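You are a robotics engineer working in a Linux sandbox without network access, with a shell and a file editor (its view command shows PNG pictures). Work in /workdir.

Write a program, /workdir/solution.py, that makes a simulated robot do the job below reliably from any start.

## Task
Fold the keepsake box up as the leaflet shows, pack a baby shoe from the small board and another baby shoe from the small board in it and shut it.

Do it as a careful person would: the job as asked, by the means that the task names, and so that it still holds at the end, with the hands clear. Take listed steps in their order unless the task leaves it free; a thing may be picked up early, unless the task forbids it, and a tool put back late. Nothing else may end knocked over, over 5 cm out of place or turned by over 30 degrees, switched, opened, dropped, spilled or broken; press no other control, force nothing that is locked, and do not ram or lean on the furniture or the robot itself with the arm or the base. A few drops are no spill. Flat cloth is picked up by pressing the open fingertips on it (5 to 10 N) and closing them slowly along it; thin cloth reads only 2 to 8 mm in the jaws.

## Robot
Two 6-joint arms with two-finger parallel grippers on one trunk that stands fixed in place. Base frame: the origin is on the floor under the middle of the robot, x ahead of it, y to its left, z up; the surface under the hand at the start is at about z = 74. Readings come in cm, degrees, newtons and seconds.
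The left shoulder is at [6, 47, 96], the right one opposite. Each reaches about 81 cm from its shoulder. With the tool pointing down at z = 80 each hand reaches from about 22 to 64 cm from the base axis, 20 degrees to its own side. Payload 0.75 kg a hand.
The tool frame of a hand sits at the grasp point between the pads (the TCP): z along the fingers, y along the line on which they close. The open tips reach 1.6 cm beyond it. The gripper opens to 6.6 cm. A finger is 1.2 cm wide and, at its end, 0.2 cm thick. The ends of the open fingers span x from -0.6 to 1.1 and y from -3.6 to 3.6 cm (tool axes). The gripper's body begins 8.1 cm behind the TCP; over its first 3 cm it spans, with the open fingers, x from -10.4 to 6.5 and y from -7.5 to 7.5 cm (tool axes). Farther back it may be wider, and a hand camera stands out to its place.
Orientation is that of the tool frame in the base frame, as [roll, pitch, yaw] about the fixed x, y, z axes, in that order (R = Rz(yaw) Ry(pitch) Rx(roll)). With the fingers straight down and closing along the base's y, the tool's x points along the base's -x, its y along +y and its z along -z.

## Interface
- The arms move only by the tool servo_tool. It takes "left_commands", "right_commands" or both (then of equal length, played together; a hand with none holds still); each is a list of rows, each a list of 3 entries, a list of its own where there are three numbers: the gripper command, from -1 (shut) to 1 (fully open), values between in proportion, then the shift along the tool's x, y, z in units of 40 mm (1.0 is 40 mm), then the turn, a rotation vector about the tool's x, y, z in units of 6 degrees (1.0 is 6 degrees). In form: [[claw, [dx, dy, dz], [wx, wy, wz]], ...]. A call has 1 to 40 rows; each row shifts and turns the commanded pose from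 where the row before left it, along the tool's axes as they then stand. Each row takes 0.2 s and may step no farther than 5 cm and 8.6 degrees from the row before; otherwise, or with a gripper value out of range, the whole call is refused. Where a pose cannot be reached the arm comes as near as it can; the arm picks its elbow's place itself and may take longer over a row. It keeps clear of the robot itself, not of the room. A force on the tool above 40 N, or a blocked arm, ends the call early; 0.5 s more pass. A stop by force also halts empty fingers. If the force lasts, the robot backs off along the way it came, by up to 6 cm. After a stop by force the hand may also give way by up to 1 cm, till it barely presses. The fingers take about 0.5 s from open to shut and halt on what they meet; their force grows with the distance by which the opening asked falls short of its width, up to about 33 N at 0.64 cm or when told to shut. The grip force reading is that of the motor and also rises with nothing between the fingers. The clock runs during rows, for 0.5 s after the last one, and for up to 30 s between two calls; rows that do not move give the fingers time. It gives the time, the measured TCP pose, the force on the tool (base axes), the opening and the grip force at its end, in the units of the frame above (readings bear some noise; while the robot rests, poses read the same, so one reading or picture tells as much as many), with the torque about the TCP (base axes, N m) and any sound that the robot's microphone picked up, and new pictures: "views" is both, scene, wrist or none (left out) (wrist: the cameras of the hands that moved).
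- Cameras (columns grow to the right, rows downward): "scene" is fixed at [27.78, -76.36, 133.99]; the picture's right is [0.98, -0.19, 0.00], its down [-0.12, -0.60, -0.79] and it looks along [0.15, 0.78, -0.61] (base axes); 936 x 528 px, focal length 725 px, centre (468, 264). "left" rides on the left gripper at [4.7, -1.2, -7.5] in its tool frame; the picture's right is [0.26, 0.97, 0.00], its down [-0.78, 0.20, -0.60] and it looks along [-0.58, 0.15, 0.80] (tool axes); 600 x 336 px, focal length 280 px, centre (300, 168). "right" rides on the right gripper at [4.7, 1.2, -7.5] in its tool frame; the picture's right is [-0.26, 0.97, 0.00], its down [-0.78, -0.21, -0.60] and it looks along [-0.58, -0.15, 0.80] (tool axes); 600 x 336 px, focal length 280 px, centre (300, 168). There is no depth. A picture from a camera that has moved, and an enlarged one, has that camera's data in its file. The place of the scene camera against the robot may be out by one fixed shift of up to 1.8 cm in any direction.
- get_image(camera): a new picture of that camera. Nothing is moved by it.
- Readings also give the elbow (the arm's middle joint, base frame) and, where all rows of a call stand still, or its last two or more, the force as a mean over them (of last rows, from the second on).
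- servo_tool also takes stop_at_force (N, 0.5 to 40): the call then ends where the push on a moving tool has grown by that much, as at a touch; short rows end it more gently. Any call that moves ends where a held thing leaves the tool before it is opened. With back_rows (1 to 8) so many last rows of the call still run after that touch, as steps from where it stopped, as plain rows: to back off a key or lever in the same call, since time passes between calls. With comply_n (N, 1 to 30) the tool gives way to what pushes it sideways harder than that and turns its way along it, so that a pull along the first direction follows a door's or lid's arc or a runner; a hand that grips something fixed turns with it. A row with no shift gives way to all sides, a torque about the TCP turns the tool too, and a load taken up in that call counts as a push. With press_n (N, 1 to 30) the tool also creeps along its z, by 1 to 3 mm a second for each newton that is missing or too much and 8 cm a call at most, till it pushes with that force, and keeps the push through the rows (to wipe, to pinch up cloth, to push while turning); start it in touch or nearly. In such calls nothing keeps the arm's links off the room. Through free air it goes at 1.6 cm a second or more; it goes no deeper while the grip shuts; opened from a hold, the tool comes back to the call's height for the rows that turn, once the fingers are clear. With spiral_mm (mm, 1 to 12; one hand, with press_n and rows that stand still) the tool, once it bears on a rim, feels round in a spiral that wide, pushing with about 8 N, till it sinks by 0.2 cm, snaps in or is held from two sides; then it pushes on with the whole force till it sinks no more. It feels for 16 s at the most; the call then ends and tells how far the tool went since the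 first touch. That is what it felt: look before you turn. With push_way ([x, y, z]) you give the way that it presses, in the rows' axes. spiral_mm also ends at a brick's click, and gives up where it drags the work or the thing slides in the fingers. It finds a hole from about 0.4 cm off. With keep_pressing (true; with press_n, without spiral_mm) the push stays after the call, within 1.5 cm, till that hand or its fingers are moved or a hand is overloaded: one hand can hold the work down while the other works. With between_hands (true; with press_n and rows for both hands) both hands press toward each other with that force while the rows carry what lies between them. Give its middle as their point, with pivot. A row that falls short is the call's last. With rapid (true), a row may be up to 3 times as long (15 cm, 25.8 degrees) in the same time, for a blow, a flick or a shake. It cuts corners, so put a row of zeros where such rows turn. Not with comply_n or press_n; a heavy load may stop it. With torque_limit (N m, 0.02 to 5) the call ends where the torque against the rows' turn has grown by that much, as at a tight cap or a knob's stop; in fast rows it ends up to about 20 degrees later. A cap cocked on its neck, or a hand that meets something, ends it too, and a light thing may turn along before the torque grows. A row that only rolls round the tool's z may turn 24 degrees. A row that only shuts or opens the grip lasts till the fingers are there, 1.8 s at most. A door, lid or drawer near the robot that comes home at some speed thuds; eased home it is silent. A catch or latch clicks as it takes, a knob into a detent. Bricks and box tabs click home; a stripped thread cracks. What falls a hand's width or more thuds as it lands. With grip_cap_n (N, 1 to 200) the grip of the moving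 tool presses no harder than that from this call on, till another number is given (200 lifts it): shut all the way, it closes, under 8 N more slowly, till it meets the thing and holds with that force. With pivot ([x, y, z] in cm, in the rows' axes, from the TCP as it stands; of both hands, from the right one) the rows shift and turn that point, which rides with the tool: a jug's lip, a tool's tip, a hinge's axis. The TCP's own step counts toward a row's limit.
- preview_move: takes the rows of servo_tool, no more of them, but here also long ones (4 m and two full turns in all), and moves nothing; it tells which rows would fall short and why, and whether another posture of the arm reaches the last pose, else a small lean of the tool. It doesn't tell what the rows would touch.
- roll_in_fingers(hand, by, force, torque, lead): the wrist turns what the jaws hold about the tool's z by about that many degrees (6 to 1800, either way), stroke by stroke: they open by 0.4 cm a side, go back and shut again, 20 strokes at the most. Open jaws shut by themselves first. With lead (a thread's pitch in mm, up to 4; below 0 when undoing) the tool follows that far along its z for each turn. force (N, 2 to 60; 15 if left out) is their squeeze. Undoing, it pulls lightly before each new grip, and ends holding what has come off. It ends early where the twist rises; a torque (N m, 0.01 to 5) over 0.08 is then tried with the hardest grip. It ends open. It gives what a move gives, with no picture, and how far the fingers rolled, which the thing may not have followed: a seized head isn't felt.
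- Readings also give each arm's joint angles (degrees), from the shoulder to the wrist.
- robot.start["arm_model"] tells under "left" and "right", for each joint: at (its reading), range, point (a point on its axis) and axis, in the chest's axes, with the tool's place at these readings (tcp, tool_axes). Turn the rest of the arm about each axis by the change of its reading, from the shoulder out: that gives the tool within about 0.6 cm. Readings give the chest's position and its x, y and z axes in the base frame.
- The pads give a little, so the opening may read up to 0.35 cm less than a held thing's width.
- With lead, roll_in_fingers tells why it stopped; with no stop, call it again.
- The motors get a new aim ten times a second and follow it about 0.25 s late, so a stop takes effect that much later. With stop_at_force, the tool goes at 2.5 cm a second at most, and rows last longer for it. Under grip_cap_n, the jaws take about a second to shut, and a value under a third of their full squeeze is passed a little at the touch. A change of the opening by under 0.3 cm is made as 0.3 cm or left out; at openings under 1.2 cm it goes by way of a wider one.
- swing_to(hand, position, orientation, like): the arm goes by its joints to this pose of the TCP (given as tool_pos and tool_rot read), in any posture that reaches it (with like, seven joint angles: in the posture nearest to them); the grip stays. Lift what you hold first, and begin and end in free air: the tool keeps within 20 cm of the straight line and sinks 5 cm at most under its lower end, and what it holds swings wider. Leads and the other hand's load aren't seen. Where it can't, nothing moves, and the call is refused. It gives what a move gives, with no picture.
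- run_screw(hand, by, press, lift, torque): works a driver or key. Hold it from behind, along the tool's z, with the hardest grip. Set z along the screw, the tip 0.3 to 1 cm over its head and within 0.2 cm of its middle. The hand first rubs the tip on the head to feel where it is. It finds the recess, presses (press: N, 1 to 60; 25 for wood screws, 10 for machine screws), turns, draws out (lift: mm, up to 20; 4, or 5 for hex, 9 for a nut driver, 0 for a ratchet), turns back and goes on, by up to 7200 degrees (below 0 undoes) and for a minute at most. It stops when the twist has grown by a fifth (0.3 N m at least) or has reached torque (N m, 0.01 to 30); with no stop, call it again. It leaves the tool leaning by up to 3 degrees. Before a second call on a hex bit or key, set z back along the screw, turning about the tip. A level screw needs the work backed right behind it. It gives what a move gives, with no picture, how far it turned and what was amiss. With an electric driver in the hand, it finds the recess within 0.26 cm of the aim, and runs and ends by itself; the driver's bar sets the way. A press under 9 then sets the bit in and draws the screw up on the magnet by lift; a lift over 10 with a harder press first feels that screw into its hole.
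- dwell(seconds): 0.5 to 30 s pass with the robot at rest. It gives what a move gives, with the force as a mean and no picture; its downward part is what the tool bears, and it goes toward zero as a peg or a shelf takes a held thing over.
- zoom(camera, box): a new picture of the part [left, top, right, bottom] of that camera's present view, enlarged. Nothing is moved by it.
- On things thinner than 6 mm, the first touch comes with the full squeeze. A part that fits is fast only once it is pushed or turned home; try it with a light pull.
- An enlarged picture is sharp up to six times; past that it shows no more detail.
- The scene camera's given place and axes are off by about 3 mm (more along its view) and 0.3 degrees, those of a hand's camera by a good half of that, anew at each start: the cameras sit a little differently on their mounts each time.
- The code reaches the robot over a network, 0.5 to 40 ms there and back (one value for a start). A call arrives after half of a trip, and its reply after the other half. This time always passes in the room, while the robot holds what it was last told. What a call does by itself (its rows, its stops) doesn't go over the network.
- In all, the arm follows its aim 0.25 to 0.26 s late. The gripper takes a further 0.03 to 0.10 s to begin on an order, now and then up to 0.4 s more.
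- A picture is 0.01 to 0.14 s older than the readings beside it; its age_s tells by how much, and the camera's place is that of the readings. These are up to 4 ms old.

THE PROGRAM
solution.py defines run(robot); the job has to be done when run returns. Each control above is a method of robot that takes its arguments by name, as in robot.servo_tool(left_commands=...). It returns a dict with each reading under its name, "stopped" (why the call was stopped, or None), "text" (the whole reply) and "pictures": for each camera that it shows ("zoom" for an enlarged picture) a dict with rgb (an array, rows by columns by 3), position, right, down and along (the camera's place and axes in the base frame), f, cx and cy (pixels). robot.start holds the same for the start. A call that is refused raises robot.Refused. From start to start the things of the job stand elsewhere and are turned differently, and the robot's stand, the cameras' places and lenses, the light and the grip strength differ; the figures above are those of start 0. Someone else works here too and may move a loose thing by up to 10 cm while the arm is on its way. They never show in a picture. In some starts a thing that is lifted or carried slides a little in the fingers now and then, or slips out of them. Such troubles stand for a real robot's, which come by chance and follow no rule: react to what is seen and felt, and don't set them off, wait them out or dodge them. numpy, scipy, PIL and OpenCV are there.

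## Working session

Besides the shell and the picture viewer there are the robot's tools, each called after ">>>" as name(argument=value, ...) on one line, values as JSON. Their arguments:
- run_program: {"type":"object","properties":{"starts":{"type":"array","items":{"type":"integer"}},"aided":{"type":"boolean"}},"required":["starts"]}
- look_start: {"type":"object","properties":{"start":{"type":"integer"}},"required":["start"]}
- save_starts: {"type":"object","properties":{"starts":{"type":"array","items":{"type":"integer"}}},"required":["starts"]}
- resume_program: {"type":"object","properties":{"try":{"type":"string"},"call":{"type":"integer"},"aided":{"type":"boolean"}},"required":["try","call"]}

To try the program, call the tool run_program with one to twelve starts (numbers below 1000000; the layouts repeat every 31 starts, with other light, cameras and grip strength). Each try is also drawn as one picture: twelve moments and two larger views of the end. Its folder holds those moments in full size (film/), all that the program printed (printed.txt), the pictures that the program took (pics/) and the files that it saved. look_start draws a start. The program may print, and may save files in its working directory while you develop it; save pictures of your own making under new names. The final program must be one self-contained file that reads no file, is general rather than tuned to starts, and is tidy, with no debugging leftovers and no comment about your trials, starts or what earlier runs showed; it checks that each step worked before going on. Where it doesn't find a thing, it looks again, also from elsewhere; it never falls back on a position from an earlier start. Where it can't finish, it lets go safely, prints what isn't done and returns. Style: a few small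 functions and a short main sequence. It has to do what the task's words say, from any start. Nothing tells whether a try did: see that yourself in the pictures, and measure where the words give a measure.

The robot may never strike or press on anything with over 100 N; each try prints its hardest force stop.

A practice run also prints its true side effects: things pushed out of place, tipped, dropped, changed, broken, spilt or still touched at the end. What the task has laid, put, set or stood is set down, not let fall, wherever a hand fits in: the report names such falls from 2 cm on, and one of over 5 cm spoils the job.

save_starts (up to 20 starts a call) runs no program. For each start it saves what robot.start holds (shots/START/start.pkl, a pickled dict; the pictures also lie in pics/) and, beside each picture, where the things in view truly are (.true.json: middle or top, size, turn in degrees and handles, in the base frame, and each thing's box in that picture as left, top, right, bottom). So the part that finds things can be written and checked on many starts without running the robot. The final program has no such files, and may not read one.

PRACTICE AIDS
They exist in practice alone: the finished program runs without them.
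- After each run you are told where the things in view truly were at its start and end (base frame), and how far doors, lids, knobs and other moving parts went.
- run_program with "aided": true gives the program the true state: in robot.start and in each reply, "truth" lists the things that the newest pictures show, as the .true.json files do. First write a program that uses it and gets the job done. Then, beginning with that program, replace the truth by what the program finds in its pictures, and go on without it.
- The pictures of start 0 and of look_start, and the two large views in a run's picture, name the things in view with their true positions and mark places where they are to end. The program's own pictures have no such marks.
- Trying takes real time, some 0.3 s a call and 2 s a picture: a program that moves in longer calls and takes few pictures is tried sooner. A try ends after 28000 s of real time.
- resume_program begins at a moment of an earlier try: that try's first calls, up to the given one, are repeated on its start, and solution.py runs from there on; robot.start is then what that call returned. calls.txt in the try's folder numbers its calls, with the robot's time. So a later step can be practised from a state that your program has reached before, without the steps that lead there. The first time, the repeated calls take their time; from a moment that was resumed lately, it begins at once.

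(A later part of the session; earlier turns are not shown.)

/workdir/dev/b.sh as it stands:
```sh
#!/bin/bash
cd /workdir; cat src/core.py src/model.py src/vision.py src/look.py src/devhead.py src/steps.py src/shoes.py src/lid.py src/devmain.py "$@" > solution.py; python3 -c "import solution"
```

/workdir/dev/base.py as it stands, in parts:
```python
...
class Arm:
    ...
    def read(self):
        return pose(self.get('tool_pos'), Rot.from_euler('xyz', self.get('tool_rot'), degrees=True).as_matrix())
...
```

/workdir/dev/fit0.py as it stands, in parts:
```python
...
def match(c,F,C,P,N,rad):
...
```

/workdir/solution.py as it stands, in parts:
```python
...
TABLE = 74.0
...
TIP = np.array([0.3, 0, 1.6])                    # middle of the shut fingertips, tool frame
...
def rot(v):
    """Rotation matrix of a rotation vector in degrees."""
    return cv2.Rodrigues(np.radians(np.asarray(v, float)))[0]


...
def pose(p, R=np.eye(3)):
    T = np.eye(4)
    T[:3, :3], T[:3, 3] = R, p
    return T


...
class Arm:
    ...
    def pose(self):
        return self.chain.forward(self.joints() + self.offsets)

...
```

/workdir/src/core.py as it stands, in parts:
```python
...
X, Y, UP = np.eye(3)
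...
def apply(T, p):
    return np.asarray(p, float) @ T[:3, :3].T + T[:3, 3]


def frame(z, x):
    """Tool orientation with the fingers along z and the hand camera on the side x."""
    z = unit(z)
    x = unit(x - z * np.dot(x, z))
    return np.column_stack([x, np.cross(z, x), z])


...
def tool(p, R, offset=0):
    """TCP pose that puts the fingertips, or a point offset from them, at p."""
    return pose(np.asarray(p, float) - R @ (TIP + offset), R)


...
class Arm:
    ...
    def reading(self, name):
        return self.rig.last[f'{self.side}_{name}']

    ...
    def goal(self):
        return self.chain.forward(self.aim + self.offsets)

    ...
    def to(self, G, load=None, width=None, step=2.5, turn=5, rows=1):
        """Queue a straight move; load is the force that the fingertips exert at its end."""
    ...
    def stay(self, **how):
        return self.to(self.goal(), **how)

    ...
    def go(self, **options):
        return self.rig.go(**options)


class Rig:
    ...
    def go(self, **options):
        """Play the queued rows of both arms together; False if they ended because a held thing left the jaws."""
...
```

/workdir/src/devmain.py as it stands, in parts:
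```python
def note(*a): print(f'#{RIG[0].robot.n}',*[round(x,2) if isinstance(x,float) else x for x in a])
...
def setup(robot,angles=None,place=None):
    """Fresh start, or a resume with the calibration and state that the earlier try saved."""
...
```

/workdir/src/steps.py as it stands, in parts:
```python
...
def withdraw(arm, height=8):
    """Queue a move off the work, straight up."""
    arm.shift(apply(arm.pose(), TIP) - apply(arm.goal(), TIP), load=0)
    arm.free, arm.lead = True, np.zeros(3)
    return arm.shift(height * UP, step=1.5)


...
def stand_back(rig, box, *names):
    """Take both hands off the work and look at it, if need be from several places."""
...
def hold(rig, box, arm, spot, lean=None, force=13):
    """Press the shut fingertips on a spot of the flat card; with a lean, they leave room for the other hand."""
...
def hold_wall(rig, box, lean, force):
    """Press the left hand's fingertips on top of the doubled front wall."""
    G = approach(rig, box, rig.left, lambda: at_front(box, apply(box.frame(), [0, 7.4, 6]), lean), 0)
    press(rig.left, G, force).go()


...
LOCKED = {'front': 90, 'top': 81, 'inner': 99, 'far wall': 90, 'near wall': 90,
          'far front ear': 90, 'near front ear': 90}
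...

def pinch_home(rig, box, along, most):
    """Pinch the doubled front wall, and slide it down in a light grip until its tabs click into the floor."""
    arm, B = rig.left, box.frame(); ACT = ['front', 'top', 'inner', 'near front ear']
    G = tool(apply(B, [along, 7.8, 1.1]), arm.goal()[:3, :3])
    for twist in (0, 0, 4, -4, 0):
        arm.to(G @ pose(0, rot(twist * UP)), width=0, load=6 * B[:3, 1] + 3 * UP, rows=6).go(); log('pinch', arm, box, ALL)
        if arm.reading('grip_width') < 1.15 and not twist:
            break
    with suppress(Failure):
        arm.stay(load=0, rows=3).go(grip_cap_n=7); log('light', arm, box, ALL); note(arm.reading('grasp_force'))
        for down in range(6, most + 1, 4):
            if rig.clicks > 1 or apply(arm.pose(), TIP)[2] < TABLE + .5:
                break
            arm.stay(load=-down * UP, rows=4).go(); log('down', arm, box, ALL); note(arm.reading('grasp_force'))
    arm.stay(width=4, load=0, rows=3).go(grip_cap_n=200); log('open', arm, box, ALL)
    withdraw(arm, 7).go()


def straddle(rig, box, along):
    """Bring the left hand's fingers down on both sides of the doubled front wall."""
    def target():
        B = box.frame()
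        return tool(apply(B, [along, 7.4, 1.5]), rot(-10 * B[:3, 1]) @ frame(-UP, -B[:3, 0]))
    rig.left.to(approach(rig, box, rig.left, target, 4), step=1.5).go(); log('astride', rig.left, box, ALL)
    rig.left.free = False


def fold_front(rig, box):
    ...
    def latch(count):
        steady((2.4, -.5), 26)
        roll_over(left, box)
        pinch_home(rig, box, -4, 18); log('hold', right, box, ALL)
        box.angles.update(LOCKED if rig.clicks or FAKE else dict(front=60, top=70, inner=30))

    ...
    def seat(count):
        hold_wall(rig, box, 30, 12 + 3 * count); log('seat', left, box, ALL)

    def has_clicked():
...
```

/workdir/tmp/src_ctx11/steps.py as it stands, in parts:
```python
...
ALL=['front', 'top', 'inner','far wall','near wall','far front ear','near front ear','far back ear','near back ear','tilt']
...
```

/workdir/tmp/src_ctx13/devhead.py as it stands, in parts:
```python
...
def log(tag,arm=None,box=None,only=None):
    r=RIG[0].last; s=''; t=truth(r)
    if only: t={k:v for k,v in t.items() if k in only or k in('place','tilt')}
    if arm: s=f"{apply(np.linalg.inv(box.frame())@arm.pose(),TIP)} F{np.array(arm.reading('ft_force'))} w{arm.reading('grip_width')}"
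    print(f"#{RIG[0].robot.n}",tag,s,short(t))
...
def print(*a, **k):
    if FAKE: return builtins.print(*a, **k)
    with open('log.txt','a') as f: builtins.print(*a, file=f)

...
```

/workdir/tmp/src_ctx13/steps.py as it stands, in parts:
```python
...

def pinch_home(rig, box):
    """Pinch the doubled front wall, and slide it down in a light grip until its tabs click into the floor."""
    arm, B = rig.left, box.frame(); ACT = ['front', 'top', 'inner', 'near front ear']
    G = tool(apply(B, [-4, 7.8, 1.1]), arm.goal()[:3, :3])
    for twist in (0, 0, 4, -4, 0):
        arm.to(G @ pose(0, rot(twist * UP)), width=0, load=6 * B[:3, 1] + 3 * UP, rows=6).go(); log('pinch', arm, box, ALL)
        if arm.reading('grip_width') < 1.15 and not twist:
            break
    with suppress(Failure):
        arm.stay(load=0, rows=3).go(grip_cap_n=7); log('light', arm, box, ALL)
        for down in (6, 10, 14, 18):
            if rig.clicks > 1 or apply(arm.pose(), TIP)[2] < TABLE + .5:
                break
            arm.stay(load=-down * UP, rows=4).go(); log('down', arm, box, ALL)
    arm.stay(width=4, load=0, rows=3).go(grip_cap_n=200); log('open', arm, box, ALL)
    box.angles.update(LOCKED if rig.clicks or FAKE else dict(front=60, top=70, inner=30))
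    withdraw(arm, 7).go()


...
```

```bash
cd /workdir && python3 - <<'E'
import glob,re
for f in sorted(glob.glob('runs/0[789]*/log.txt')):
    L=open(f).read().split('\n'); i=[k for k,l in enumerate(L) if re.match(r'#\d+ light .*inner',l)]
    if not i: continue
    i=i[0]; s=''
    for l in L[i-1:i+8]:
        m=re.match(r'#\d+ (pinch|light|down|open) \[ *(\S+) +(\S+) +(\S+?) *\] F\[ *(\S+) +(\S+) +(\S+?) *\] w(\S+).* top=(\d+)',l)
        if m: s+=f" {m[1][0]}:z{m[4]} F{float(m[7]):.0f} w{m[8]} t{m[9]} |"
        if 'click' in l: s+=' CLICK'
        if m and m[1]=='open': break
    print(f[5:-8],s)
E
grep -n "grip_cap_n" src/*.py | cut -c1-170
```

```text
073_start9  p:z0.8 F-3 w0.84 t70 | l:z0.8 F1 w0.84 t70 | d:z0.7 F9 w0.84 t70 | d:z0.7 F15 w0.84 t71 | d:z0.7 F16 w0.84 t72 | d:z0.7 F18 w0.84 t73 | o:z1.1 F-2 w4.0 t76 |
074_start0  p:z1.3 F1 w0.84 t71 | l:z1.3 F6 w0.84 t71 | d:z1.3 F14 w0.84 t71 | d:z1.2 F17 w0.84 t72 | d:z1.2 F20 w0.84 t74 | d:z1.2 F20 w0.84 t76 | o:z1. F-2 w4.03 t79 |
074_start10  p:z1.4 F1 w0.85 t71 | l:z1.4 F6 w0.86 t71 | d:z1.3 F17 w0.86 t79 | CLICK d:z1.2 F19 w0.86 t80 | o:z1. F-1 w4.03 t81 |
074_start11  p:z0.9 F-1 w0.84 t71 | l:z0.9 F-0 w0.89 t71 | CLICK d:z0.8 F8 w0.9 t80 | o:z1. F-1 w4.05 t80 |
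074_start12  p:z1.4 F-0 w0.83 t70 | l:z1.4 F4 w0.83 t70 | d:z1.4 F12 w0.83 t71 | d:z1.3 F14 w0.84 t72 | d:z1.3 F18 w0.84 t74 | CLICK d:z0.7 F18 w0.88 t80 | o:z1.2 F-1 w4.01 t80 |
074_start14  p:z0.8 F-2 w0.86 t70 | l:z0.9 F0 w0.83 t70 | d:z0.8 F13 w0.83 t71 | d:z0.7 F13 w0.83 t72 | d:z0.7 F16 w0.86 t74 | d:z0.7 F20 w0.83 t76 | CLICK o:z0.9 F-1 w4.03 t81 |
074_start15  p:z1.1 F-0 w0.84 t70 | l:z1.1 F0 w0.84 t70 | d:z1.1 F10 w0.84 t71 | d:z1.1 F15 w0.84 t71 | d:z1.1 F15 w0.84 t72 | d:z1.1 F17 w0.84 t74 | o:z1. F-2 w4.03 t76 |
074_start16  p:z1.3 F0 w0.85 t71 | l:z1.3 F7 w0.85 t71 | d:z1.3 F17 w0.85 t74 | d:z1.2 F18 w0.85 t77 | CLICK d:z1.2 F20 w0.85 t80 | o:z0.9 F-2 w4.01 t81 |
074_start4  p:z0.8 F-3 w0.85 t78 | l:z0.8 F0 w0.85 t78 | d:z0.7 F7 w0.85 t78 | d:z0.7 F13 w0.85 t79 | d:z0.7 F16 w0.85 t80 | CLICK d:z0.6 F19 w0.85 t80 | o:z1.1 F-2 w3.98 t80 |
074_start5  p:z1.2 F-1 w0.87 t71 | l:z1.2 F2 w0.87 t71 | d:z1.1 F10 w0.87 t78 | CLICK d:z1. F13 w0.89 t80 | o:z0.9 F-1 w4.04 t81 |
074_start6  p:z0.8 F-3 w0.86 t71 | l:z0.8 F-0 w0.86 t71 | d:z0.5 F7 w0.86 t72 | o:z1. F-2 w4.03 t77 |
074_start7  p:z1.2 F0 w0.82 t71 | l:z1.2 F2 w0.88 t72 | CLICK d:z0.8 F8 w0.9 t80 | o:z0.9 F-3 w4.0 t81 |
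074_start8  p:z1.3 F-0 w0.83 t70 | l:z1.3 F3 w0.83 t70 | d:z1.3 F12 w0.83 t71 | d:z1.3 F16 w0.83 t71 | d:z1.2 F22 w0.83 t73 | d:z1.2 F22 w0.83 t75 | o:z0.9 F-1 w3.96 t77 |
077_start1  p:z1. F-1 w0.86 t71 | l:z1. F2 w0.85 t71 | d:z0.9 F10 w0.85 t72 | d:z0.9 F16 w0.86 t74 | d:z0.9 F15 w0.86 t76 | CLICK d:z0.8 F19 w0.86 t80 | o:z1. F-1 w3.96 t80 |
077_start11  p:z1.2 F0 w0.85 t71 | l:z1.2 F2 w0.85 t71 | d:z1.2 F10 w0.85 t73 | CLICK d:z1.1 F16 w0.87 t80 | o:z0.8 F-2 w4.04 t81 |
077_start13  p:z0.9 F-1 w0.86 t70 | l:z0.9 F0 w0.86 t70 | d:z0.8 F10 w0.86 t71 | d:z0.8 F11 w0.86 t75 | d:z0.7 F16 w0.87 t79 | CLICK d:z0.7 F18 w0.86 t80 | o:z1.1 F-2 w3.95 t80 |
077_start17  p:z1. F-1 w0.86 t71 | l:z1.1 F-0 w0.86 t71 | d:z1. F12 w0.86 t72 | d:z0.9 F13 w0.86 t76 | d:z0.9 F15 w0.86 t79 | CLICK d:z0.7 F18 w0.9 t80 | o:z1.2 F-1 w3.97 t80 |
077_start18  p:z0.9 F-1 w0.84 t71 | l:z0.9 F-1 w0.84 t71 | d:z0.9 F12 w0.86 t72 | d:z0.8 F11 w0.86 t74 | d:z0.8 F15 w0.86 t76 | d:z0.8 F16 w0.86 t79 | o:z1. F-2 w4.02 t80 |
077_start19  p:z1.1 F-0 w0.81 t71 | l:z1.1 F1 w0.87 t72 | CLICK d:z1. F11 w0.9 t80 | o:z0.9 F-1 w4.0 t81 |
077_start2  p:z0.8 F-3 w0.86 t71 | l:z0.9 F-0 w0.86 t71 | d:z0.8 F8 w0.86 t72 | d:z0.8 F12 w0.86 t75 | d:z0.8 F14 w0.86 t78 | CLICK d:z0.7 F16 w0.86 t81 | o:z1.1 F-1 w3.99 t81 |
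077_start20  p:z1. F-3 w0.87 t70 | l:z1. F0 w0.85 t70 | d:z0.9 F11 w0.87 t72 | d:z0.8 F12 w0.87 t74 | CLICK d:z0.8 F16 w0.87 t80 | o:z1. F-2 w3.98 t82 |
077_start21  p:z1.1 F-1 w0.84 t71 | l:z1. F-0 w0.87 t72 | CLICK d:z0.9 F8 w0.9 t80 | o:z1.1 F-2 w3.98 t80 |
077_start23  p:z1. F-1 w0.83 t70 | l:z1. F0 w0.88 t71 | CLICK d:z0.9 F10 w0.9 t80 | o:z1.1 F-2 w3.98 t80 |
077_start3  p:z1.3 F-2 w0.85 t71 | l:z1.3 F5 w0.9 t72 | CLICK d:z1. F10 w0.92 t80 | o:z0.8 F-2 w4.0 t80 |
078_start1  p:z1. F-2 w0.98 t69 | l:z1. F1 w0.89 t71 | d:z0.9 F8 w0.89 t75 | CLICK d:z0.8 F11 w0.89 t80 | o:z1. F-1 w4.0 t81 |
078_start2  p:z1.1 F-1 w0.82 t71 | l:z1.1 F1 w0.82 t71 | d:z1.1 F12 w0.82 t71 | d:z1.1 F14 w0.82 t72 | d:z1.1 F18 w0.82 t73 | d:z1.1 F20 w0.82 t74 | o:z1. F-1 w4.03 t77 |
078_start22  p:z1.2 F1 w0.84 t70 | l:z1.2 F2 w0.84 t71 | d:z1.2 F11 w0.84 t71 | d:z1.1 F14 w0.84 t76 | d:z1.1 F16 w0.84 t78 | CLICK d:z1. F18 w0.84 t80 | o:z0.9 F-2 w3.96 t81 |
078_start24  p:z1.6 F3 w0.84 t70 | l:z1.6 F8 w0.84 t70 | d:z1.5 F15 w0.84 t74 | d:z1.5 F18 w0.84 t78 | CLICK d:z1.5 F22 w0.84 t80 | o:z0.9 F-2 w4.0 t82 |
078_start25  p:z1. F-1 w0.83 t71 | l:z1. F0 w0.9 t71 | CLICK d:z0.9 F9 w0.9 t80 | o:z1.1 F-0 w3.97 t80 |
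078_start26  p:z1. F-1 w0.88 t71 | l:z1. F0 w0.86 t71 | d:z0.8 F8 w0.86 t72 | d:z0.8 F11 w0.86 t73 | d:z0.8 F15 w0.86 t75 | d:z0.7 F16 w0.86 t79 | o:z1. F-1 w3.98 t80 |
078_start27  p:z0.9 F-1 w0.87 t71 | l:z0.9 F-0 w0.86 t71 | d:z0.9 F12 w0.87 t74 | CLICK d:z0.8 F16 w0.87 t81 | o:z0.9 F-2 w4.03 t81 |
078_start28  p:z0.9 F-2 w0.89 t71 | l:z0.9 F0 w0.89 t72 | d:z0.8 F10 w0.91 t80 | CLICK d:z0.6 F10 w0.89 t80 | o:z0.9 F-1 w4.03 t81 |
078_start29  p:z1.1 F-2 w0.84 t78 | l:z1.1 F0 w0.88 t78 | CLICK d:z1.1 F10 w0.88 t80 | o:z1. F-2 w3.99 t80 |
078_start30  p:z0.9 F-1 w0.86 t71 | l:z0.9 F0 w0.86 t72 | d:z0.9 F10 w0.86 t73 | CLICK d:z0.8 F12 w0.88 t80 | o:z1. F-2 w3.98 t80 |
078_start4  p:z0.7 F-3 w0.85 t71 | l:z0.8 F0 w0.85 t71 | d:z0.6 F8 w0.85 t72 | d:z0.6 F11 w0.85 t73 | d:z0.6 F15 w0.86 t77 | d:z0.5 F17 w0.85 t79 | CLICK o:z1. F-2 w3.97 t80 |
078_start9  p:z0.9 F-4 w0.86 t70 | l:z1. F1 w0.86 t70 | d:z0.8 F10 w0.86 t72 | d:z0.8 F14 w0.86 t73 | d:z0.7 F15 w0.88 t75 | d:z0.7 F19 w0.86 t77 | o:z0.9 F-1 w3.96 t78 |
086_start104  p:z1.5 F-2 w0.84 t71 | l:z1.4 F6 w0.9 t72 | CLICK d:z0.9 F9 w0.92 t81 | o:z0.7 F-1 w4.03 t81 |
086_start105  p:z0.9 F-3 w0.86 t71 | l:z0.9 F1 w0.86 t71 | d:z0.8 F12 w0.86 t71 | d:z0.8 F13 w0.86 t71 | d:z0.8 F15 w0.86 t72 | d:z0.8 F18 w0.86 t74 | o:z1.1 F-1 w3.96 t76 |
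086_start507  p:z0.8 F-3 w0.86 t70 | l:z0.8 F-1 w0.86 t70 | d:z0.7 F12 w0.86 t71 | d:z0.7 F14 w0.86 t71 | d:z0.7 F15 w0.86 t72 | d:z0.7 F17 w0.86 t74 | o:z1.1 F-1 w4.05 t77 |
086_start515  p:z0.9 F-1 w0.86 t71 | l:z1. F0 w0.86 t71 | d:z0.9 F10 w0.86 t72 | d:z0.9 F16 w0.86 t74 | d:z0.8 F16 w0.86 t77 | CLICK d:z0.8 F18 w0.86 t80 | o:z0.9 F-1 w4.0 t80 |
086_start521  p:z1.2 F-1 w0.82 t70 | l:z1.3 F-0 w0.88 t71 | d:z1.2 F10 w0.88 t77 | CLICK d:z1.1 F13 w0.88 t80 | o:z0.9 F-1 w3.98 t81 |
086_start531  p:z1.2 F-0 w0.84 t70 | l:z1.2 F1 w0.84 t70 | d:z1.2 F17 w0.84 t70 | d:z1.2 F19 w0.84 t71 | d:z1.1 F18 w0.84 t73 | d:z1.1 F19 w0.84 t75 | o:z1.5 F-1 w3.95 t76 |
086_start535  p:z1. F-1 w0.82 t71 | l:z1. F1 w0.88 t72 | d:z0.9 F9 w0.89 t77 | CLICK d:z0.8 F11 w0.89 t81 | o:z0.9 F-2 w4.0 t81 |
086_start540  p:z1. F-2 w0.82 t71 | l:z1. F1 w0.89 t72 | d:z1. F9 w0.89 t77 | CLICK d:z0.8 F12 w0.9 t81 | o:z0.9 F-2 w3.98 t81 |
086_start541  p:z0.9 F-2 w0.85 t70 | l:z0.9 F-0 w0.83 t70 | d:z0.8 F9 w0.83 t71 | d:z0.8 F12 w0.83 t72 | d:z0.8 F15 w0.83 t74 | d:z0.8 F17 w0.83 t79 | CLICK o:z1.1 F-2 w4.03 t81 |
086_start545  p:z1.3 F-1 w0.86 t70 | l:z1.2 F2 w0.88 t72 | CLICK d:z1.2 F11 w0.9 t80 | o:z0.9 F-1 w4.01 t80 |
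086_start551  p:z1.1 F-1 w0.84 t70 | l:z1.1 F3 w0.84 t71 | d:z1.1 F9 w0.84 t71 | d:z1.1 F15 w0.84 t72 | d:z1. F13 w0.84 t74 | d:z1. F17 w0.86 t78 | o:z1.2 F-1 w4.01 t79 |
086_start573  p:z0.6 F-2 w0.87 t71 | l:z0.6 F-1 w0.87 t71 | d:z0.5 F10 w0.87 t72 | o:z0.8 F-1 w4.0 t77 |
089_start104  p:z1.4 F1 w0.84 t71 | l:z1.3 F6 w0.9 t74 | CLICK d:z0.9 F9 w0.92 t81 | o:z0.9 F-0 w3.99 t81 |
089_start573  p:z1.2 F-1 w0.84 t71 | l:z1.2 F2 w0.9 t72 | d:z1.1 F10 w0.9 t80 | CLICK d:z1. F12 w0.93 t80 | o:z0.8 F-1 w3.94 t80 |
090_start502  p:z1.2 F-0 w0.84 t71 | l:z1.2 F4 w0.89 t72 | CLICK d:z1. F10 w0.91 t80 | o:z1. F-0 w4.03 t81 |
090_start509  p:z1.2 F-4 w0.85 t71 | l:z1.2 F3 w0.9 t72 | CLICK d:z0.9 F9 w0.9 t80 | o:z0.8 F-2 w4.0 t80 |
092_start114  p:z0.6 F-3 w0.84 t71 | l:z0.7 F-1 w0.9 t72 | d:z0.4 F5 w0.9 t75 | o:z1. F-1 w3.98 t77 |
095_start114  p:z1. F-1 w0.87 t71 | l:z1. F-0 w0.9 t72 | CLICK d:z0.7 F8 w0.9 t80 | o:z1. F-1 w4.03 t81 |
098_start127  p:z0.9 F-3 w0.82 t70 | l:z0.9 F-1 w0.82 t70 | d:z0.9 F10 w0.82 t70 | d:z0.9 F14 w0.82 t70 | d:z0.9 F16 w0.82 t71 | d:z0.8 F18 w0.82 t72 | o:z1.2 F-2 w3.96 t70 |
098_start145  p:z1.2 F3 w0.86 t70 | l:z1.2 F7 w0.86 t70 | d:z1.2 F16 w0.86 t71 | d:z1.2 F18 w0.86 t73 | d:z1.1 F21 w0.86 t79 | CLICK d:z1. F24 w0.86 t80 | o:z0.8 F-1 w3.98 t80 |
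099_start127  p:z1.7 F0 w0.82 t71 | l:z1.6 F2 w0.89 t71 | d:z1.5 F11 w0.89 t79 | CLICK d:z1.5 F13 w0.92 t80 | o:z1.5 F-2 w3.98 t81 |
src/steps.py:392:        arm.stay(load=0, rows=3).go(grip_cap_n=7); log('light', arm, box, ALL); note(arm.reading('grasp_force'))
src/steps.py:397:    arm.stay(width=4, load=0, rows=3).go(grip_cap_n=200); log('open', arm, box, ALL)
```

```bash
cd /workdir && python3 - <<'E'
p='src/steps.py'; s=open(p).read()
s=s.replace("def pinch_home(rig, box, along, most):","def pinch_home(rig, box):").replace("[along, 7.8, 1.1]","[-4, 7.8, 1.1]").replace("range(6, most + 1, 4)","(6, 10, 14, 18)")
s=s.replace("def straddle(rig, box, along):","def straddle(rig, box):").replace("[along, 7.4, 1.5]","[-4, 7.4, 1.5]").replace("pinch_home(rig, box, -4, 18)","pinch_home(rig, box)")
old="        arm.stay(load=0, rows=3).go(grip_cap_n=7); log('light', arm, box, ALL); note(arm.reading('grasp_force'))\n"
assert old in s
s=s.replace(old,"""        arm.stay(width=1.5, load=0).stay(rows=2).go(); log('eased', arm, box, ALL); note(arm.reading('grasp_force'))
        arm.stay(width=0).stay(rows=4).go(grip_cap_n=7); log('light', arm, box, ALL); note(arm.reading('grasp_force'))
""")
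old="""        hold_wall(rig, box, 30, 12 + 3 * count); log('seat', left, box, ALL)
"""
assert old in s
s=s.replace(old,"""        if count % 2:
            straddle(rig, box)
            pinch_home(rig, box)
        else:
            hold_wall(rig, box, 30, 12 + 2 * count); log('seat', left, box, ALL)
""")
open(p,'w').write(s)
E
cat > tmp/m.py <<'E'


def run(robot):
    rig, box = setup(robot)
    box.angles.update(LOCKED); box.locked.update(LOCKED)
    hold(rig, box, rig.right, (2.4, -.5), 26)
    straddle(rig, box)
    pinch_home(rig, box)
    stand_back(rig, box)
E
bash dev/b.sh tmp/m.py
```

```text
(no output)
```

>>> resume_program(try="098_start127", call=377, aided=true)

```text
start 127: the program ran to its end; ended at 735 s after 21 calls; force stops 0; side effects: none; picture: runs/100_start127/film.png
truly, at the start (base frame, cm): keepsake box middle [32.7, 6.4, 74.1], turned -179.0 degrees; baby shoe middle [50.8, 30.1, 76.2], turned 80.0 degrees; keepsake box inside top [32.7, 6.2, 74.3], turned -179.0 degrees; baby shoe middle [36.9, 32.0, 76.2], turned 85.0 degrees; keepsake box back wall middle [32.9, -4.5, 74.1], turned to -0.0 degrees (shut 90.0, open 0.0); keepsake box right side middle [21.8, 6.2, 74.1], turned to -0.0 degrees (shut 90.0, open 0.0); keepsake box right back ear middle [22.0, -4.5, 74.1], turned to 0.0 degrees (shut 90.0, open 0.0); small board middle [43.8, 31.0, 74.2], turned 82.0 degrees; keepsake box left side middle [43.7, 6.6, 74.1], turned to -0.0 degrees (shut 90.0, open 0.0); keepsake box left back ear middle [43.8, -4.2, 74.1], turned to 0.0 degrees (shut 90.0, open 0.0); keepsake box front wall middle [32.6, 17.3, 74.1], turned to -0.0 degrees (shut 90.0, open 0.0); keepsake box lid middle [33.1, -14.9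, 74.1], turned to 0.0 degrees (shut 90.0, open 0.0); keepsake box right front ear middle [21.7, 17.0, 74.1], turned to -0.0 degrees (shut 90.0, open 0.0); keepsake box right lid wing middle [23.3, -15.4, 74.1], turned to 0.0 degrees (shut 90.0, open 0.0); keepsake box wall top middle [32.5, 20.4, 74.1], turned to -0.0 degrees (shut 90.0, open 0.0); keepsake box inner wall middle [32.4, 23.5, 74.1], turned to -0.0 degrees (shut 90.0, open 0.0)
truly, at the end (base frame, cm): keepsake box middle [35.0, -9.0, 74.1], turned -180.0 degrees; baby shoe middle [50.8, 30.1, 76.2], turned 80.0 degrees; keepsake box inside top [35.0, -9.2, 74.3], turned -180.0 degrees; baby shoe middle [36.9, 32.0, 76.2], turned 85.0 degrees; keepsake box lid flap middle [35.2, -40.3, 74.2], turned to 0.2 degrees (shut 90.0, open 0.0); keepsake box wall top middle [35.0, -1.2, 79.7], turned to 76.2 degrees (shut 90.0, open 0.0); keepsake box lid middle [35.1, -30.3, 74.1], turned to 0.0 degrees (shut 90.0, open 0.0); keepsake box right lid wing middle [25.3, -30.7, 74.2], turned to 0.3 degrees (shut 90.0, open 0.0); keepsake box right front ear middle [29.8, -1.2, 76.9], turned to 89.6 degrees (shut 90.0, open 0.0); keepsake box front wall middle [35.0, -0.8, 76.9], turned to 89.7 degrees (shut 90.0, open 0.0); keepsake box inner wall middle [35.0, -1.5, 77.1], turned to 102.8 degrees (shut 90.0, open 0.0); keepsake box left front ear middle [40.2, -1.1, 76.9], turned to 89.6 degrees (shut 90.0, open 0.0); keepsake box left lid wing middle [44.9, -30.6, 74.2], turned to 0.2 degrees (shut 90.0, open 0.0); keepsake box back wall middle [35.1, -19.9, 74.1], turned to -0.0 degrees (shut 90.0, open 0.0); keepsake box right back ear middle [29.8, -16.8, 76.9], turned to 90.8 degrees (shut 90.0, open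 0.0); small board middle [43.8, 31.0, 74.2], turned 82.0 degrees
truly, parts that move: keepsake box back wall turns from 90 (shut) to 0 (open) degrees: -0 at the start, -0 to 0.1 on the way, -0 at the end; keepsake box right side turns from 90 (shut) to 0 (open) degrees: -0 at the start, -0 to 89.9 on the way, 89.6 at the end; keepsake box right back ear turns from 90 (shut) to 0 (open) degrees: 0 at the start, 0 to 90.9 on the way, 90.8 at the end; keepsake box left side turns from 90 (shut) to 0 (open) degrees: -0 at the start, -0 to 90 on the way, 89.9 at the end; keepsake box left back ear turns from 90 (shut) to 0 (open) degrees: 0 at the start, 0 to 89.6 on the way, 89.6 at the end; keepsake box front wall turns from 90 (shut) to 0 (open) degrees: -0 at the start, -0 to 90 on the way, 89.7 at the end; keepsake box lid turns from 90 (shut) to 0 (open) degrees: 0 at the start, -0.1 to 0 on the way, 0 at the end; keepsake box right front ear turns from 90 (shut) to 0 (open) degrees: -0 at the start, -0 to 89.6 on the way, 89.6 at the end
```

```bash
cd /workdir; d=$(ls -d runs/* | sort | tail -1); echo $d; cut -c1-200 $d/log.txt; tail -n 22 $d/calls.txt
```

```text
runs/100_start127
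#381 look approach [167, 24] [35.4 -9.5  0.1] moved [ 0.1 -0.1  0.2] err [ 0.5 -0.5  0.1] !top:81(70) !inner:99(108)
#384 astride [-4.   7.3  1.5] F[-0.4  0.2  1.2] w4.0 inner=108 front=90 top=70 fw=90 fbe=90 nw=90 ffe=90 nbe=91 [35.0, -8.9, 0.0]
#385 pinch [-3.7  8.   1.5] F[-0.8 -2.3  0.3] w0.85 inner=111 front=90 top=70 fw=90 fbe=90 ffe=90 nw=90 nbe=91 [35.1, -9.0, 0.0]
#386 eased [-3.7  7.8  1.3] F[-2.   4.9  0.7] w1.45 inner=106 front=90 top=70 fw=90 fbe=90 nw=90 ffe=90 nbe=91 [35.1, -9.0, 0.0]
#386 0.2
#387 light [-3.7  7.9  1.3] F[-2.1  7.3  2.8] w1.12 inner=107 front=90 top=70 fw=90 fbe=90 ffe=90 nw=90 nbe=91 [35.1, -9.0, 0.0]
#387 8.6
#388 down [-3.7  7.9  1.2] F[ 0.2  1.5 12.3] w1.12 inner=107 front=90 top=70 fw=90 fbe=90 ffe=90 nw=90 nbe=91 [35.1, -9.0, 0.0]
#388 7.6
#389 down [-3.7  8.   1.1] F[ 1.  -0.2 12.9] w1.12 front=90 inner=107 top=70 fw=90 fbe=90 ffe=90 nw=90 nbe=91 [35.1, -9.0, 0.0]
#389 8.5
#390 down [-3.7  8.   0.8] F[ 1.5 -2.5 13.5] w1.15 front=90 inner=107 top=70 fw=90 fbe=90 nw=90 ffe=90 nbe=91 [35.0, -9.0, 0.0]
#390 8.4
#391 down [-3.8  8.   0.5] F[ 2.6 -4.7 13.9] w1.11 front=90 inner=108 top=70 fw=90 fbe=90 nw=90 ffe=90 nbe=91 [35.0, -9.0, 0.0]
#391 7.3
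#392 open [-3.8  7.7  1.2] F[ 0.1 -1.1 -2.1] w3.99 inner=104 front=90 top=76 fw=90 fbe=90 nw=90 ffe=90 nbe=91 [35.0, -9.0, 0.0]
#398 look stand_back [190, 218] [35.4 -9.3  0.1] moved [-0.   0.1  0. ] err [ 0.4 -0.3  0.1]
377 694.4 s get_image
378 701.2 s servo_tool
379 702.2 s dwell
380 702.2 s get_image
381 702.3 s get_image
382 705.0 s servo_tool
383 708.7 s servo_tool
384 710.5 s servo_tool
385 712.2 s servo_tool
386 713.6 s servo_tool
387 715.5 s servo_tool
388 716.9 s servo_tool
389 718.2 s servo_tool
390 719.5 s servo_tool
391 720.9 s servo_tool
392 722.4 s servo_tool
393 724.2 s servo_tool
394 732.8 s servo_tool
395 733.5 s servo_tool
396 734.5 s dwell
397 734.6 s get_image
398 734.6 s get_image
```

```bash
cd /workdir && cat > tmp/m.py <<'E'


def run(robot):
    rig, box = setup(robot)
    box.angles.update(LOCKED); box.locked.update(LOCKED)
    hold(rig, box, rig.right, (2.4, -.5), 26)
    straddle(rig, box)
    arm, B = rig.left, box.frame()
    G = tool(apply(B, [-4, 7.8, 1.4]), arm.goal()[:3, :3])
    def say(tag): t = rig.robot.known; note(tag, 'w', arm.reading('grip_width'), 'N', arm.reading('grasp_force'), 'top', t['top'], 'inner', t['inner'])
    for rep in range(3):
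        for how in ('cap7', 'cap4', 'pos.7', 'pos.6', 'reshut13'):
            arm.stay(width=2.5, load=0, rows=2).go(grip_cap_n=200)
            arm.to(G, width=0, load=6 * B[:3, 1] + 3 * UP, rows=6).go(); say('--hard')
            if how[:3] == 'cap':
                arm.stay(load=0, rows=3).go(grip_cap_n=float(how[3:])); say(how)
            elif how[:3] == 'pos':
                arm.stay(width=float(how[3:])).stay(load=0, rows=3).go(); say(how)
            else:
                arm.stay(width=1.5, load=0).stay(rows=2).go()
                arm.stay(width=0).stay(rows=4).go(grip_cap_n=13); say(how)
            arm.stay(rows=3).go(); say('  later')
    arm.stay(width=4, load=0, rows=3).go(grip_cap_n=200)
E
bash dev/b.sh tmp/m.py
```

```text
(no output)
```

>>> resume_program(try="098_start127", call=377, aided=true)

```text
start 127: the program ran to its end; ended at 805 s after 71 calls; force stops 0; side effects: keepsake is still touched; picture: runs/101_start127/film.png
truly, at the start (base frame, cm): keepsake box middle [32.7, 6.4, 74.1], turned -179.0 degrees; baby shoe middle [50.8, 30.1, 76.2], turned 80.0 degrees; keepsake box inside top [32.7, 6.2, 74.3], turned -179.0 degrees; baby shoe middle [36.9, 32.0, 76.2], turned 85.0 degrees; keepsake box back wall middle [32.9, -4.5, 74.1], turned to -0.0 degrees (shut 90.0, open 0.0); keepsake box right side middle [21.8, 6.2, 74.1], turned to -0.0 degrees (shut 90.0, open 0.0); keepsake box right back ear middle [22.0, -4.5, 74.1], turned to 0.0 degrees (shut 90.0, open 0.0); small board middle [43.8, 31.0, 74.2], turned 82.0 degrees; keepsake box left side middle [43.7, 6.6, 74.1], turned to -0.0 degrees (shut 90.0, open 0.0); keepsake box left back ear middle [43.8, -4.2, 74.1], turned to 0.0 degrees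 (shut 90.0, open 0.0); keepsake box front wall middle [32.6, 17.3, 74.1], turned to -0.0 degrees (shut 90.0, open 0.0); keepsake box lid middle [33.1, -14.9, 74.1], turned to 0.0 degrees (shut 90.0, open 0.0); keepsake box right front ear middle [21.7, 17.0, 74.1], turned to -0.0 degrees (shut 90.0, open 0.0); keepsake box right lid wing middle [23.3, -15.4, 74.1], turned to 0.0 degrees (shut 90.0, open 0.0); keepsake box wall top middle [32.5, 20.4, 74.1], turned to -0.0 degrees (shut 90.0, open 0.0); keepsake box inner wall middle [32.4, 23.5, 74.1], turned to -0.0 degrees (shut 90.0, open 0.0)
truly, at the end (base frame, cm): keepsake box middle [35.1, -9.1, 74.1], turned -180.0 degrees; baby shoe middle [50.8, 30.1, 76.2], turned 80.0 degrees; keepsake box inside top [35.1, -9.3, 74.3], turned -180.0 degrees; baby shoe middle [36.9, 32.0, 76.2], turned 85.0 degrees; keepsake box right front ear middle [29.9, -1.3, 76.9], turned to 89.6 degrees (shut 90.0, open 0.0); keepsake box inner wall middle [35.1, -1.6, 77.0], turned to 96.1 degrees (shut 90.0, open 0.0); keepsake box front wall middle [35.1, -0.9, 76.9], turned to 89.5 degrees (shut 90.0, open 0.0); keepsake box wall top middle [35.1, -1.2, 79.7], turned to 83.1 degrees (shut 90.0, open 0.0); keepsake box left side middle [43.3, -9.1, 76.9], turned to 89.9 degrees (shut 90.0, open 0.0); keepsake box left back ear middle [40.4, -16.9, 76.9], turned to 89.5 degrees (shut 90.0, open 0.0); keepsake box right side middle [26.9, -9.1, 76.9], turned to 89.5 degrees (shut 90.0, open 0.0); keepsake box back wall middle [35.2, -20.0, 74.1], turned to 0.1 degrees (shut 90.0, open 0.0); keepsake box right back ear middle [29.9, -16.9, 76.9], turned to 90.8 degrees (shut 90.0, open 0.0); keepsake box lid middle [35.2,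 -30.4, 74.2], turned to -0.1 degrees (shut 90.0, open 0.0); keepsake box left lid wing middle [45.0, -30.7, 74.2], turned to 0.2 degrees (shut 90.0, open 0.0); keepsake box right lid wing middle [25.4, -30.8, 74.2], turned to 0.2 degrees (shut 90.0, open 0.0)
truly, parts that move: keepsake box back wall turns from 90 (shut) to 0 (open) degrees: -0 at the start, -0 to 0.1 on the way, 0.1 at the end; keepsake box right side turns from 90 (shut) to 0 (open) degrees: -0 at the start, -0 to 89.9 on the way, 89.5 at the end; keepsake box right back ear turns from 90 (shut) to 0 (open) degrees: 0 at the start, 0 to 90.9 on the way, 90.8 at the end; keepsake box left side turns from 90 (shut) to 0 (open) degrees: -0 at the start, -0 to 90 on the way, 89.9 at the end; keepsake box left back ear turns from 90 (shut) to 0 (open) degrees: 0 at the start, 0 to 89.6 on the way, 89.5 at the end; keepsake box front wall turns from 90 (shut) to 0 (open) degrees: -0 at the start, -0 to 90.4 on the way, 89.5 at the end; keepsake box lid turns from 90 (shut) to 0 (open) degrees: 0 at the start, -0.1 to 0 on the way, -0.1 at the end; keepsake box right front ear turns from 90 (shut) to 0 (open) degrees: -0 at the start, -0 to 89.6 on the way, 89.6 at the end
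```

```bash
cd /workdir; d=$(ls -d runs/* | sort | tail -1); echo $d; cut -c1-200 $d/log.txt
```

```text
runs/101_start127
#381 look approach [177, 21] [35.4 -9.5  0.1] moved [ 0.1 -0.1  0.2] err [ 0.5 -0.5  0.1] !top:81(70) !inner:99(108)
#384 astride [-4.1  7.6  1.4] F[-0.7  0.5  0.6] w4.0 inner=108 front=90 top=70 fw=90 fbe=90 nw=90 ffe=90 nbe=91 [35.0, -8.9, 0.0]
#386 --hard w 0.84 N 20.4 top 70.5 inner 109.6
#387 cap7 w 0.84 N 20.9 top 70.4 inner 109.6
#388   later w 0.84 N 21.1 top 70.5 inner 109.6
#390 --hard w 0.82 N 27.0 top 70.5 inner 109.6
#391 cap4 w 0.9 N 5.1 top 71.2 inner 108.9
#392   later w 0.9 N 5.4 top 71.3 inner 108.8
#394 --hard w 0.84 N 21.8 top 78.2 inner 102.2
#395 pos.7 w 0.84 N 21.5 top 78.1 inner 102.3
#396   later w 0.84 N 21.8 top 78.1 inner 102.3
#398 --hard w 0.84 N 24.1 top 79.1 inner 101.2
#399 pos.6 w 0.84 N 24.3 top 78.7 inner 101.7
#400   later w 0.84 N 24.4 top 78.7 inner 101.7
SOUND 402 heard: click, click
#402 --hard w 0.82 N 28.2 top 79.8 inner 100.6
#404 reshut13 w 0.85 N 16.9 top 80.3 inner 100.1
#405   later w 0.85 N 16.8 top 80.3 inner 100.1
#407 --hard w 0.85 N 19.8 top 81.0 inner 99.4
#408 cap7 w 0.85 N 19.9 top 81.0 inner 99.4
#409   later w 0.85 N 19.9 top 81.0 inner 99.4
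#411 --hard w 0.85 N 19.7 top 81.0 inner 99.4
#412 cap4 w 0.85 N 19.9 top 81.0 inner 99.4
#413   later w 0.85 N 19.1 top 81.0 inner 99.5
#415 --hard w 0.84 N 22.7 top 81.7 inner 98.8
#416 pos.7 w 0.84 N 23.0 top 81.7 inner 98.8
#417   later w 0.84 N 23.1 top 81.7 inner 98.8
#419 --hard w 0.82 N 28.3 top 82.3 inner 98.2
#420 pos.6 w 0.87 N 14.2 top 82.3 inner 98.2
#421   later w 0.87 N 14.8 top 82.2 inner 98.2
#423 --hard w 0.82 N 28.0 top 82.5 inner 97.9
#425 reshut13 w 0.85 N 17.4 top 82.5 inner 97.9
#426   later w 0.85 N 17.2 top 82.5 inner 97.9
#428 --hard w 0.82 N 28.0 top 82.9 inner 97.6
#429 cap7 w 0.89 N 8.2 top 82.9 inner 97.5
#430   later w 0.89 N 8.7 top 82.9 inner 97.5
#432 --hard w 0.82 N 27.7 top 83.3 inner 97.2
#433 cap4 w 0.92 N 5.6 top 83.3 inner 97.1
#434   later w 0.92 N 6.0 top 83.3 inner 97.1
#436 --hard w 0.85 N 20.0 top 83.5 inner 97.0
#437 pos.7 w 0.85 N 19.5 top 83.5 inner 97.0
#438   later w 0.85 N 19.5 top 83.5 inner 97.0
#440 --hard w 0.82 N 27.4 top 83.8 inner 96.7
#441 pos.6 w 0.87 N 13.7 top 83.8 inner 96.7
#442   later w 0.87 N 14.2 top 83.8 inner 96.7
#444 --hard w 0.85 N 19.7 top 84.0 inner 96.5
#446 reshut13 w 0.85 N 16.4 top 83.7 inner 96.7
#447   later w 0.85 N 16.8 top 83.7 inner 96.7
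```

```bash
cd /workdir && python3 - <<'E'
p='src/steps.py'; s=open(p).read()
a=s.index('def pinch_home'); b=s.index('def straddle')
s=s[:a]+'''def pinch(arm, box, G):
    """Shut the jaws on the doubled front wall, twisting them if the inner wall catches."""
    for twist in (0, 0, 4, -4, 0):
        arm.to(G @ pose(0, rot(twist * UP)), width=0, load=6 * box.frame()[:3, 1] + 3 * UP, rows=6).go(); log('pinch', arm, box, ALL); note(arm.reading('grasp_force'))
        if arm.reading('grip_width') < 1.15 and not twist:
            break


def pinch_home(rig, box):
    """Pinch the doubled front wall, and slide it down in a light grip until its tabs click into the floor."""
    arm = rig.left; ACT = ['front', 'top', 'inner', 'near front ear']
    G = tool(apply(box.frame(), [-4, 7.8, 1.1]), arm.goal()[:3, :3])
    pinch(arm, box, G)
    with suppress(Failure):
        for _ in range(6):      # the gripper may leave out so small a change; then it takes a new grip
            arm.stay(load=0, rows=3).go(grip_cap_n=7); log('light', arm, box, ALL); note(arm.reading('grasp_force'))
            if arm.reading('grasp_force') < 13 or rig.clicks > 1:
                break
            arm.stay(width=2.5, rows=2).go(grip_cap_n=200); log('anew', arm, box, ALL)
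            pinch(arm, box, G)
        for down in (6, 10, 14, 18):
            if rig.clicks > 1 or apply(arm.pose(), TIP)[2] < TABLE + .5:
                break
            arm.stay(load=-down * UP, rows=4).go(); log('down', arm, box, ALL); note(arm.reading('grasp_force'))
    arm.stay(width=4, load=0, rows=3).go(grip_cap_n=200); log('open', arm, box, ALL)
    withdraw(arm, 7).go()


'''+s[b:]
open(p,'w').write(s)
E
cat > tmp/m.py <<'E'


def run(robot):
    rig, box = setup(robot)
    box.angles.update(LOCKED); box.locked.update(LOCKED)
    hold(rig, box, rig.right, (2.4, -.5), 26)
    straddle(rig, box)
    pinch_home(rig, box)
    stand_back(rig, box)
E
python3 dev/final.py; diff solution.py tmp/final_096.py; bash dev/b.sh tmp/m.py
```

```text
undefined set() unused {None, '__init__', '_'} 1464 lines
387,389c387
<         rosy = -(self.green + .6 * yellow) * ((self.green > -.16) & (yellow < .045) & (total > 150))
<         lit = rosy * (total > 330)      # strong light bleaches a shoe, so pale pink counts beside clear pink
<         self.pink = (rosy > .035) | (lit > .014) & (cv2.dilate(lit, np.ones((25, 25), np.uint8)) > .035)
---
>         self.pink = (self.green + .6 * yellow < -.035) & (self.green > -.16) & (yellow < .045) & (total > 150)
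1047,1048c1045,1048
< def pinch(arm, box, G):
<     """Shut the jaws on the doubled front wall, twisting them if the inner wall catches."""
---
> def pinch_home(rig, box):
>     """Pinch the doubled front wall, and slide it down in a light grip until its tabs click into the floor."""
>     arm, B = rig.left, box.frame()
>     G = tool(apply(B, [-4, 7.8, 1.1]), arm.goal()[:3, :3])
1050c1050
<         arm.to(G @ pose(0, rot(twist * UP)), width=0, load=6 * box.frame()[:3, 1] + 3 * UP, rows=6).go()
---
>         arm.to(G @ pose(0, rot(twist * UP)), width=0, load=6 * B[:3, 1] + 3 * UP, rows=6).go()
1053,1059d1052
< 
< 
< def pinch_home(rig, box):
<     """Pinch the doubled front wall, and slide it down in a light grip until its tabs click into the floor."""
<     arm = rig.left
<     G = tool(apply(box.frame(), [-4, 7.8, 1.1]), arm.goal()[:3, :3])
<     pinch(arm, box, G)
1061,1066c1054
<         for _ in range(6):      # the gripper may leave out so small a change; then it takes a new grip
<             arm.stay(load=0, rows=3).go(grip_cap_n=7)
<             if arm.reading('grasp_force') < 13 or rig.clicks > 1:
<                 break
<             arm.stay(width=2.5, rows=2).go(grip_cap_n=200)
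<             pinch(arm, box, G)
---
>         arm.stay(load=0, rows=3).go(grip_cap_n=7)
1071a1060
>     box.angles.update(LOCKED if rig.clicks else dict(front=60, top=70, inner=30))
1075,1083d1063
< def straddle(rig, box):
<     """Bring the left hand's fingers down on both sides of the doubled front wall."""
<     def target():
<         B = box.frame()
<         return tool(apply(B, [-4, 7.4, 1.5]), rot(-10 * B[:3, 1]) @ frame(-UP, -B[:3, 0]))
<     rig.left.to(approach(rig, box, rig.left, target, 4), step=1.5).go()
<     rig.left.free = False
< 
< 
1105d1084
<         box.angles.update(LOCKED if rig.clicks else dict(front=60, top=70, inner=30))
1112,1116c1091
<         if count % 2:
<             straddle(rig, box)
<             pinch_home(rig, box)
<         else:
<             hold_wall(rig, box, 30, 12 + 2 * count)
---
>         hold_wall(rig, box, 30, 12 + 3 * count)
```

>>> resume_program(try="098_start127", call=377, aided=true)

```text
start 127: the program ran to its end; ended at 735 s after 21 calls; force stops 0; side effects: none; picture: runs/102_start127/film.png
truly, at the start (base frame, cm): keepsake box middle [32.7, 6.4, 74.1], turned -179.0 degrees; baby shoe middle [50.8, 30.1, 76.2], turned 80.0 degrees; keepsake box inside top [32.7, 6.2, 74.3], turned -179.0 degrees; baby shoe middle [36.9, 32.0, 76.2], turned 85.0 degrees; keepsake box back wall middle [32.9, -4.5, 74.1], turned to -0.0 degrees (shut 90.0, open 0.0); keepsake box right side middle [21.8, 6.2, 74.1], turned to -0.0 degrees (shut 90.0, open 0.0); keepsake box right back ear middle [22.0, -4.5, 74.1], turned to 0.0 degrees (shut 90.0, open 0.0); small board middle [43.8, 31.0, 74.2], turned 82.0 degrees; keepsake box left side middle [43.7, 6.6, 74.1], turned to -0.0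 degrees (shut 90.0, open 0.0); keepsake box left back ear middle [43.8, -4.2, 74.1], turned to 0.0 degrees (shut 90.0, open 0.0); keepsake box front wall middle [32.6, 17.3, 74.1], turned to -0.0 degrees (shut 90.0, open 0.0); keepsake box lid middle [33.1, -14.9, 74.1], turned to 0.0 degrees (shut 90.0, open 0.0); keepsake box right front ear middle [21.7, 17.0, 74.1], turned to -0.0 degrees (shut 90.0, open 0.0); keepsake box right lid wing middle [23.3, -15.4, 74.1], turned to 0.0 degrees (shut 90.0, open 0.0); keepsake box wall top middle [32.5, 20.4, 74.1], turned to -0.0 degrees (shut 90.0, open 0.0); keepsake box inner wall middle [32.4, 23.5, 74.1], turned to -0.0 degrees (shut 90.0, open 0.0)
truly, at the end (base frame, cm): keepsake box middle [35.0, -9.0, 74.1], turned -180.0 degrees; baby shoe middle [50.8, 30.1, 76.2], turned 80.0 degrees; keepsake box inside top [35.0, -9.2, 74.3], turned -180.0 degrees; baby shoe middle [36.9, 32.0, 76.2], turned 85.0 degrees; keepsake box lid flap middle [35.0, -40.2, 74.2], turned to 0.2 degrees (shut 90.0, open 0.0); keepsake box wall top middle [35.0, -1.1, 79.7], turned to 80.5 degrees (shut 90.0, open 0.0); keepsake box lid middle [35.0, -30.3, 74.1], turned to -0.0 degrees (shut 90.0, open 0.0); keepsake box right lid wing middle [25.2, -30.6, 74.2], turned to 0.3 degrees (shut 90.0, open 0.0); keepsake box right front ear middle [29.7, -1.1, 77.0], turned to 89.6 degrees (shut 90.0, open 0.0); keepsake box front wall middle [35.0, -0.8, 76.9], turned to 89.6 degrees (shut 90.0, open 0.0); keepsake box inner wall middle [35.0, -1.5, 77.0], turned to 98.7 degrees (shut 90.0, open 0.0); keepsake box left front ear middle [40.3, -1.1, 77.0], turned to 89.6 degrees (shut 90.0, open 0.0); keepsake box left lid wing middle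 [44.8, -30.6, 74.2], turned to 0.2 degrees (shut 90.0, open 0.0); keepsake box back wall middle [35.0, -19.9, 74.1], turned to 0.0 degrees (shut 90.0, open 0.0); keepsake box right back ear middle [29.7, -16.8, 77.0], turned to 90.8 degrees (shut 90.0, open 0.0); small board middle [43.8, 31.0, 74.2], turned 82.0 degrees
truly, parts that move: keepsake box back wall turns from 90 (shut) to 0 (open) degrees: -0 at the start, -0 to 0.1 on the way, 0 at the end; keepsake box right side turns from 90 (shut) to 0 (open) degrees: -0 at the start, -0 to 89.9 on the way, 88.7 at the end; keepsake box right back ear turns from 90 (shut) to 0 (open) degrees: 0 at the start, 0 to 90.9 on the way, 90.8 at the end; keepsake box left side turns from 90 (shut) to 0 (open) degrees: -0 at the start, -0 to 90 on the way, 88.8 at the end; keepsake box left back ear turns from 90 (shut) to 0 (open) degrees: 0 at the start, 0 to 89.6 on the way, 89.6 at the end; keepsake box front wall turns from 90 (shut) to 0 (open) degrees: -0 at the start, -0 to 90 on the way, 89.6 at the end; keepsake box lid turns from 90 (shut) to 0 (open) degrees: 0 at the start, -0.1 to 0 on the way, -0 at the end; keepsake box right front ear turns from 90 (shut) to 0 (open) degrees: -0 at the start, -0 to 89.6 on the way, 89.6 at the end
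```

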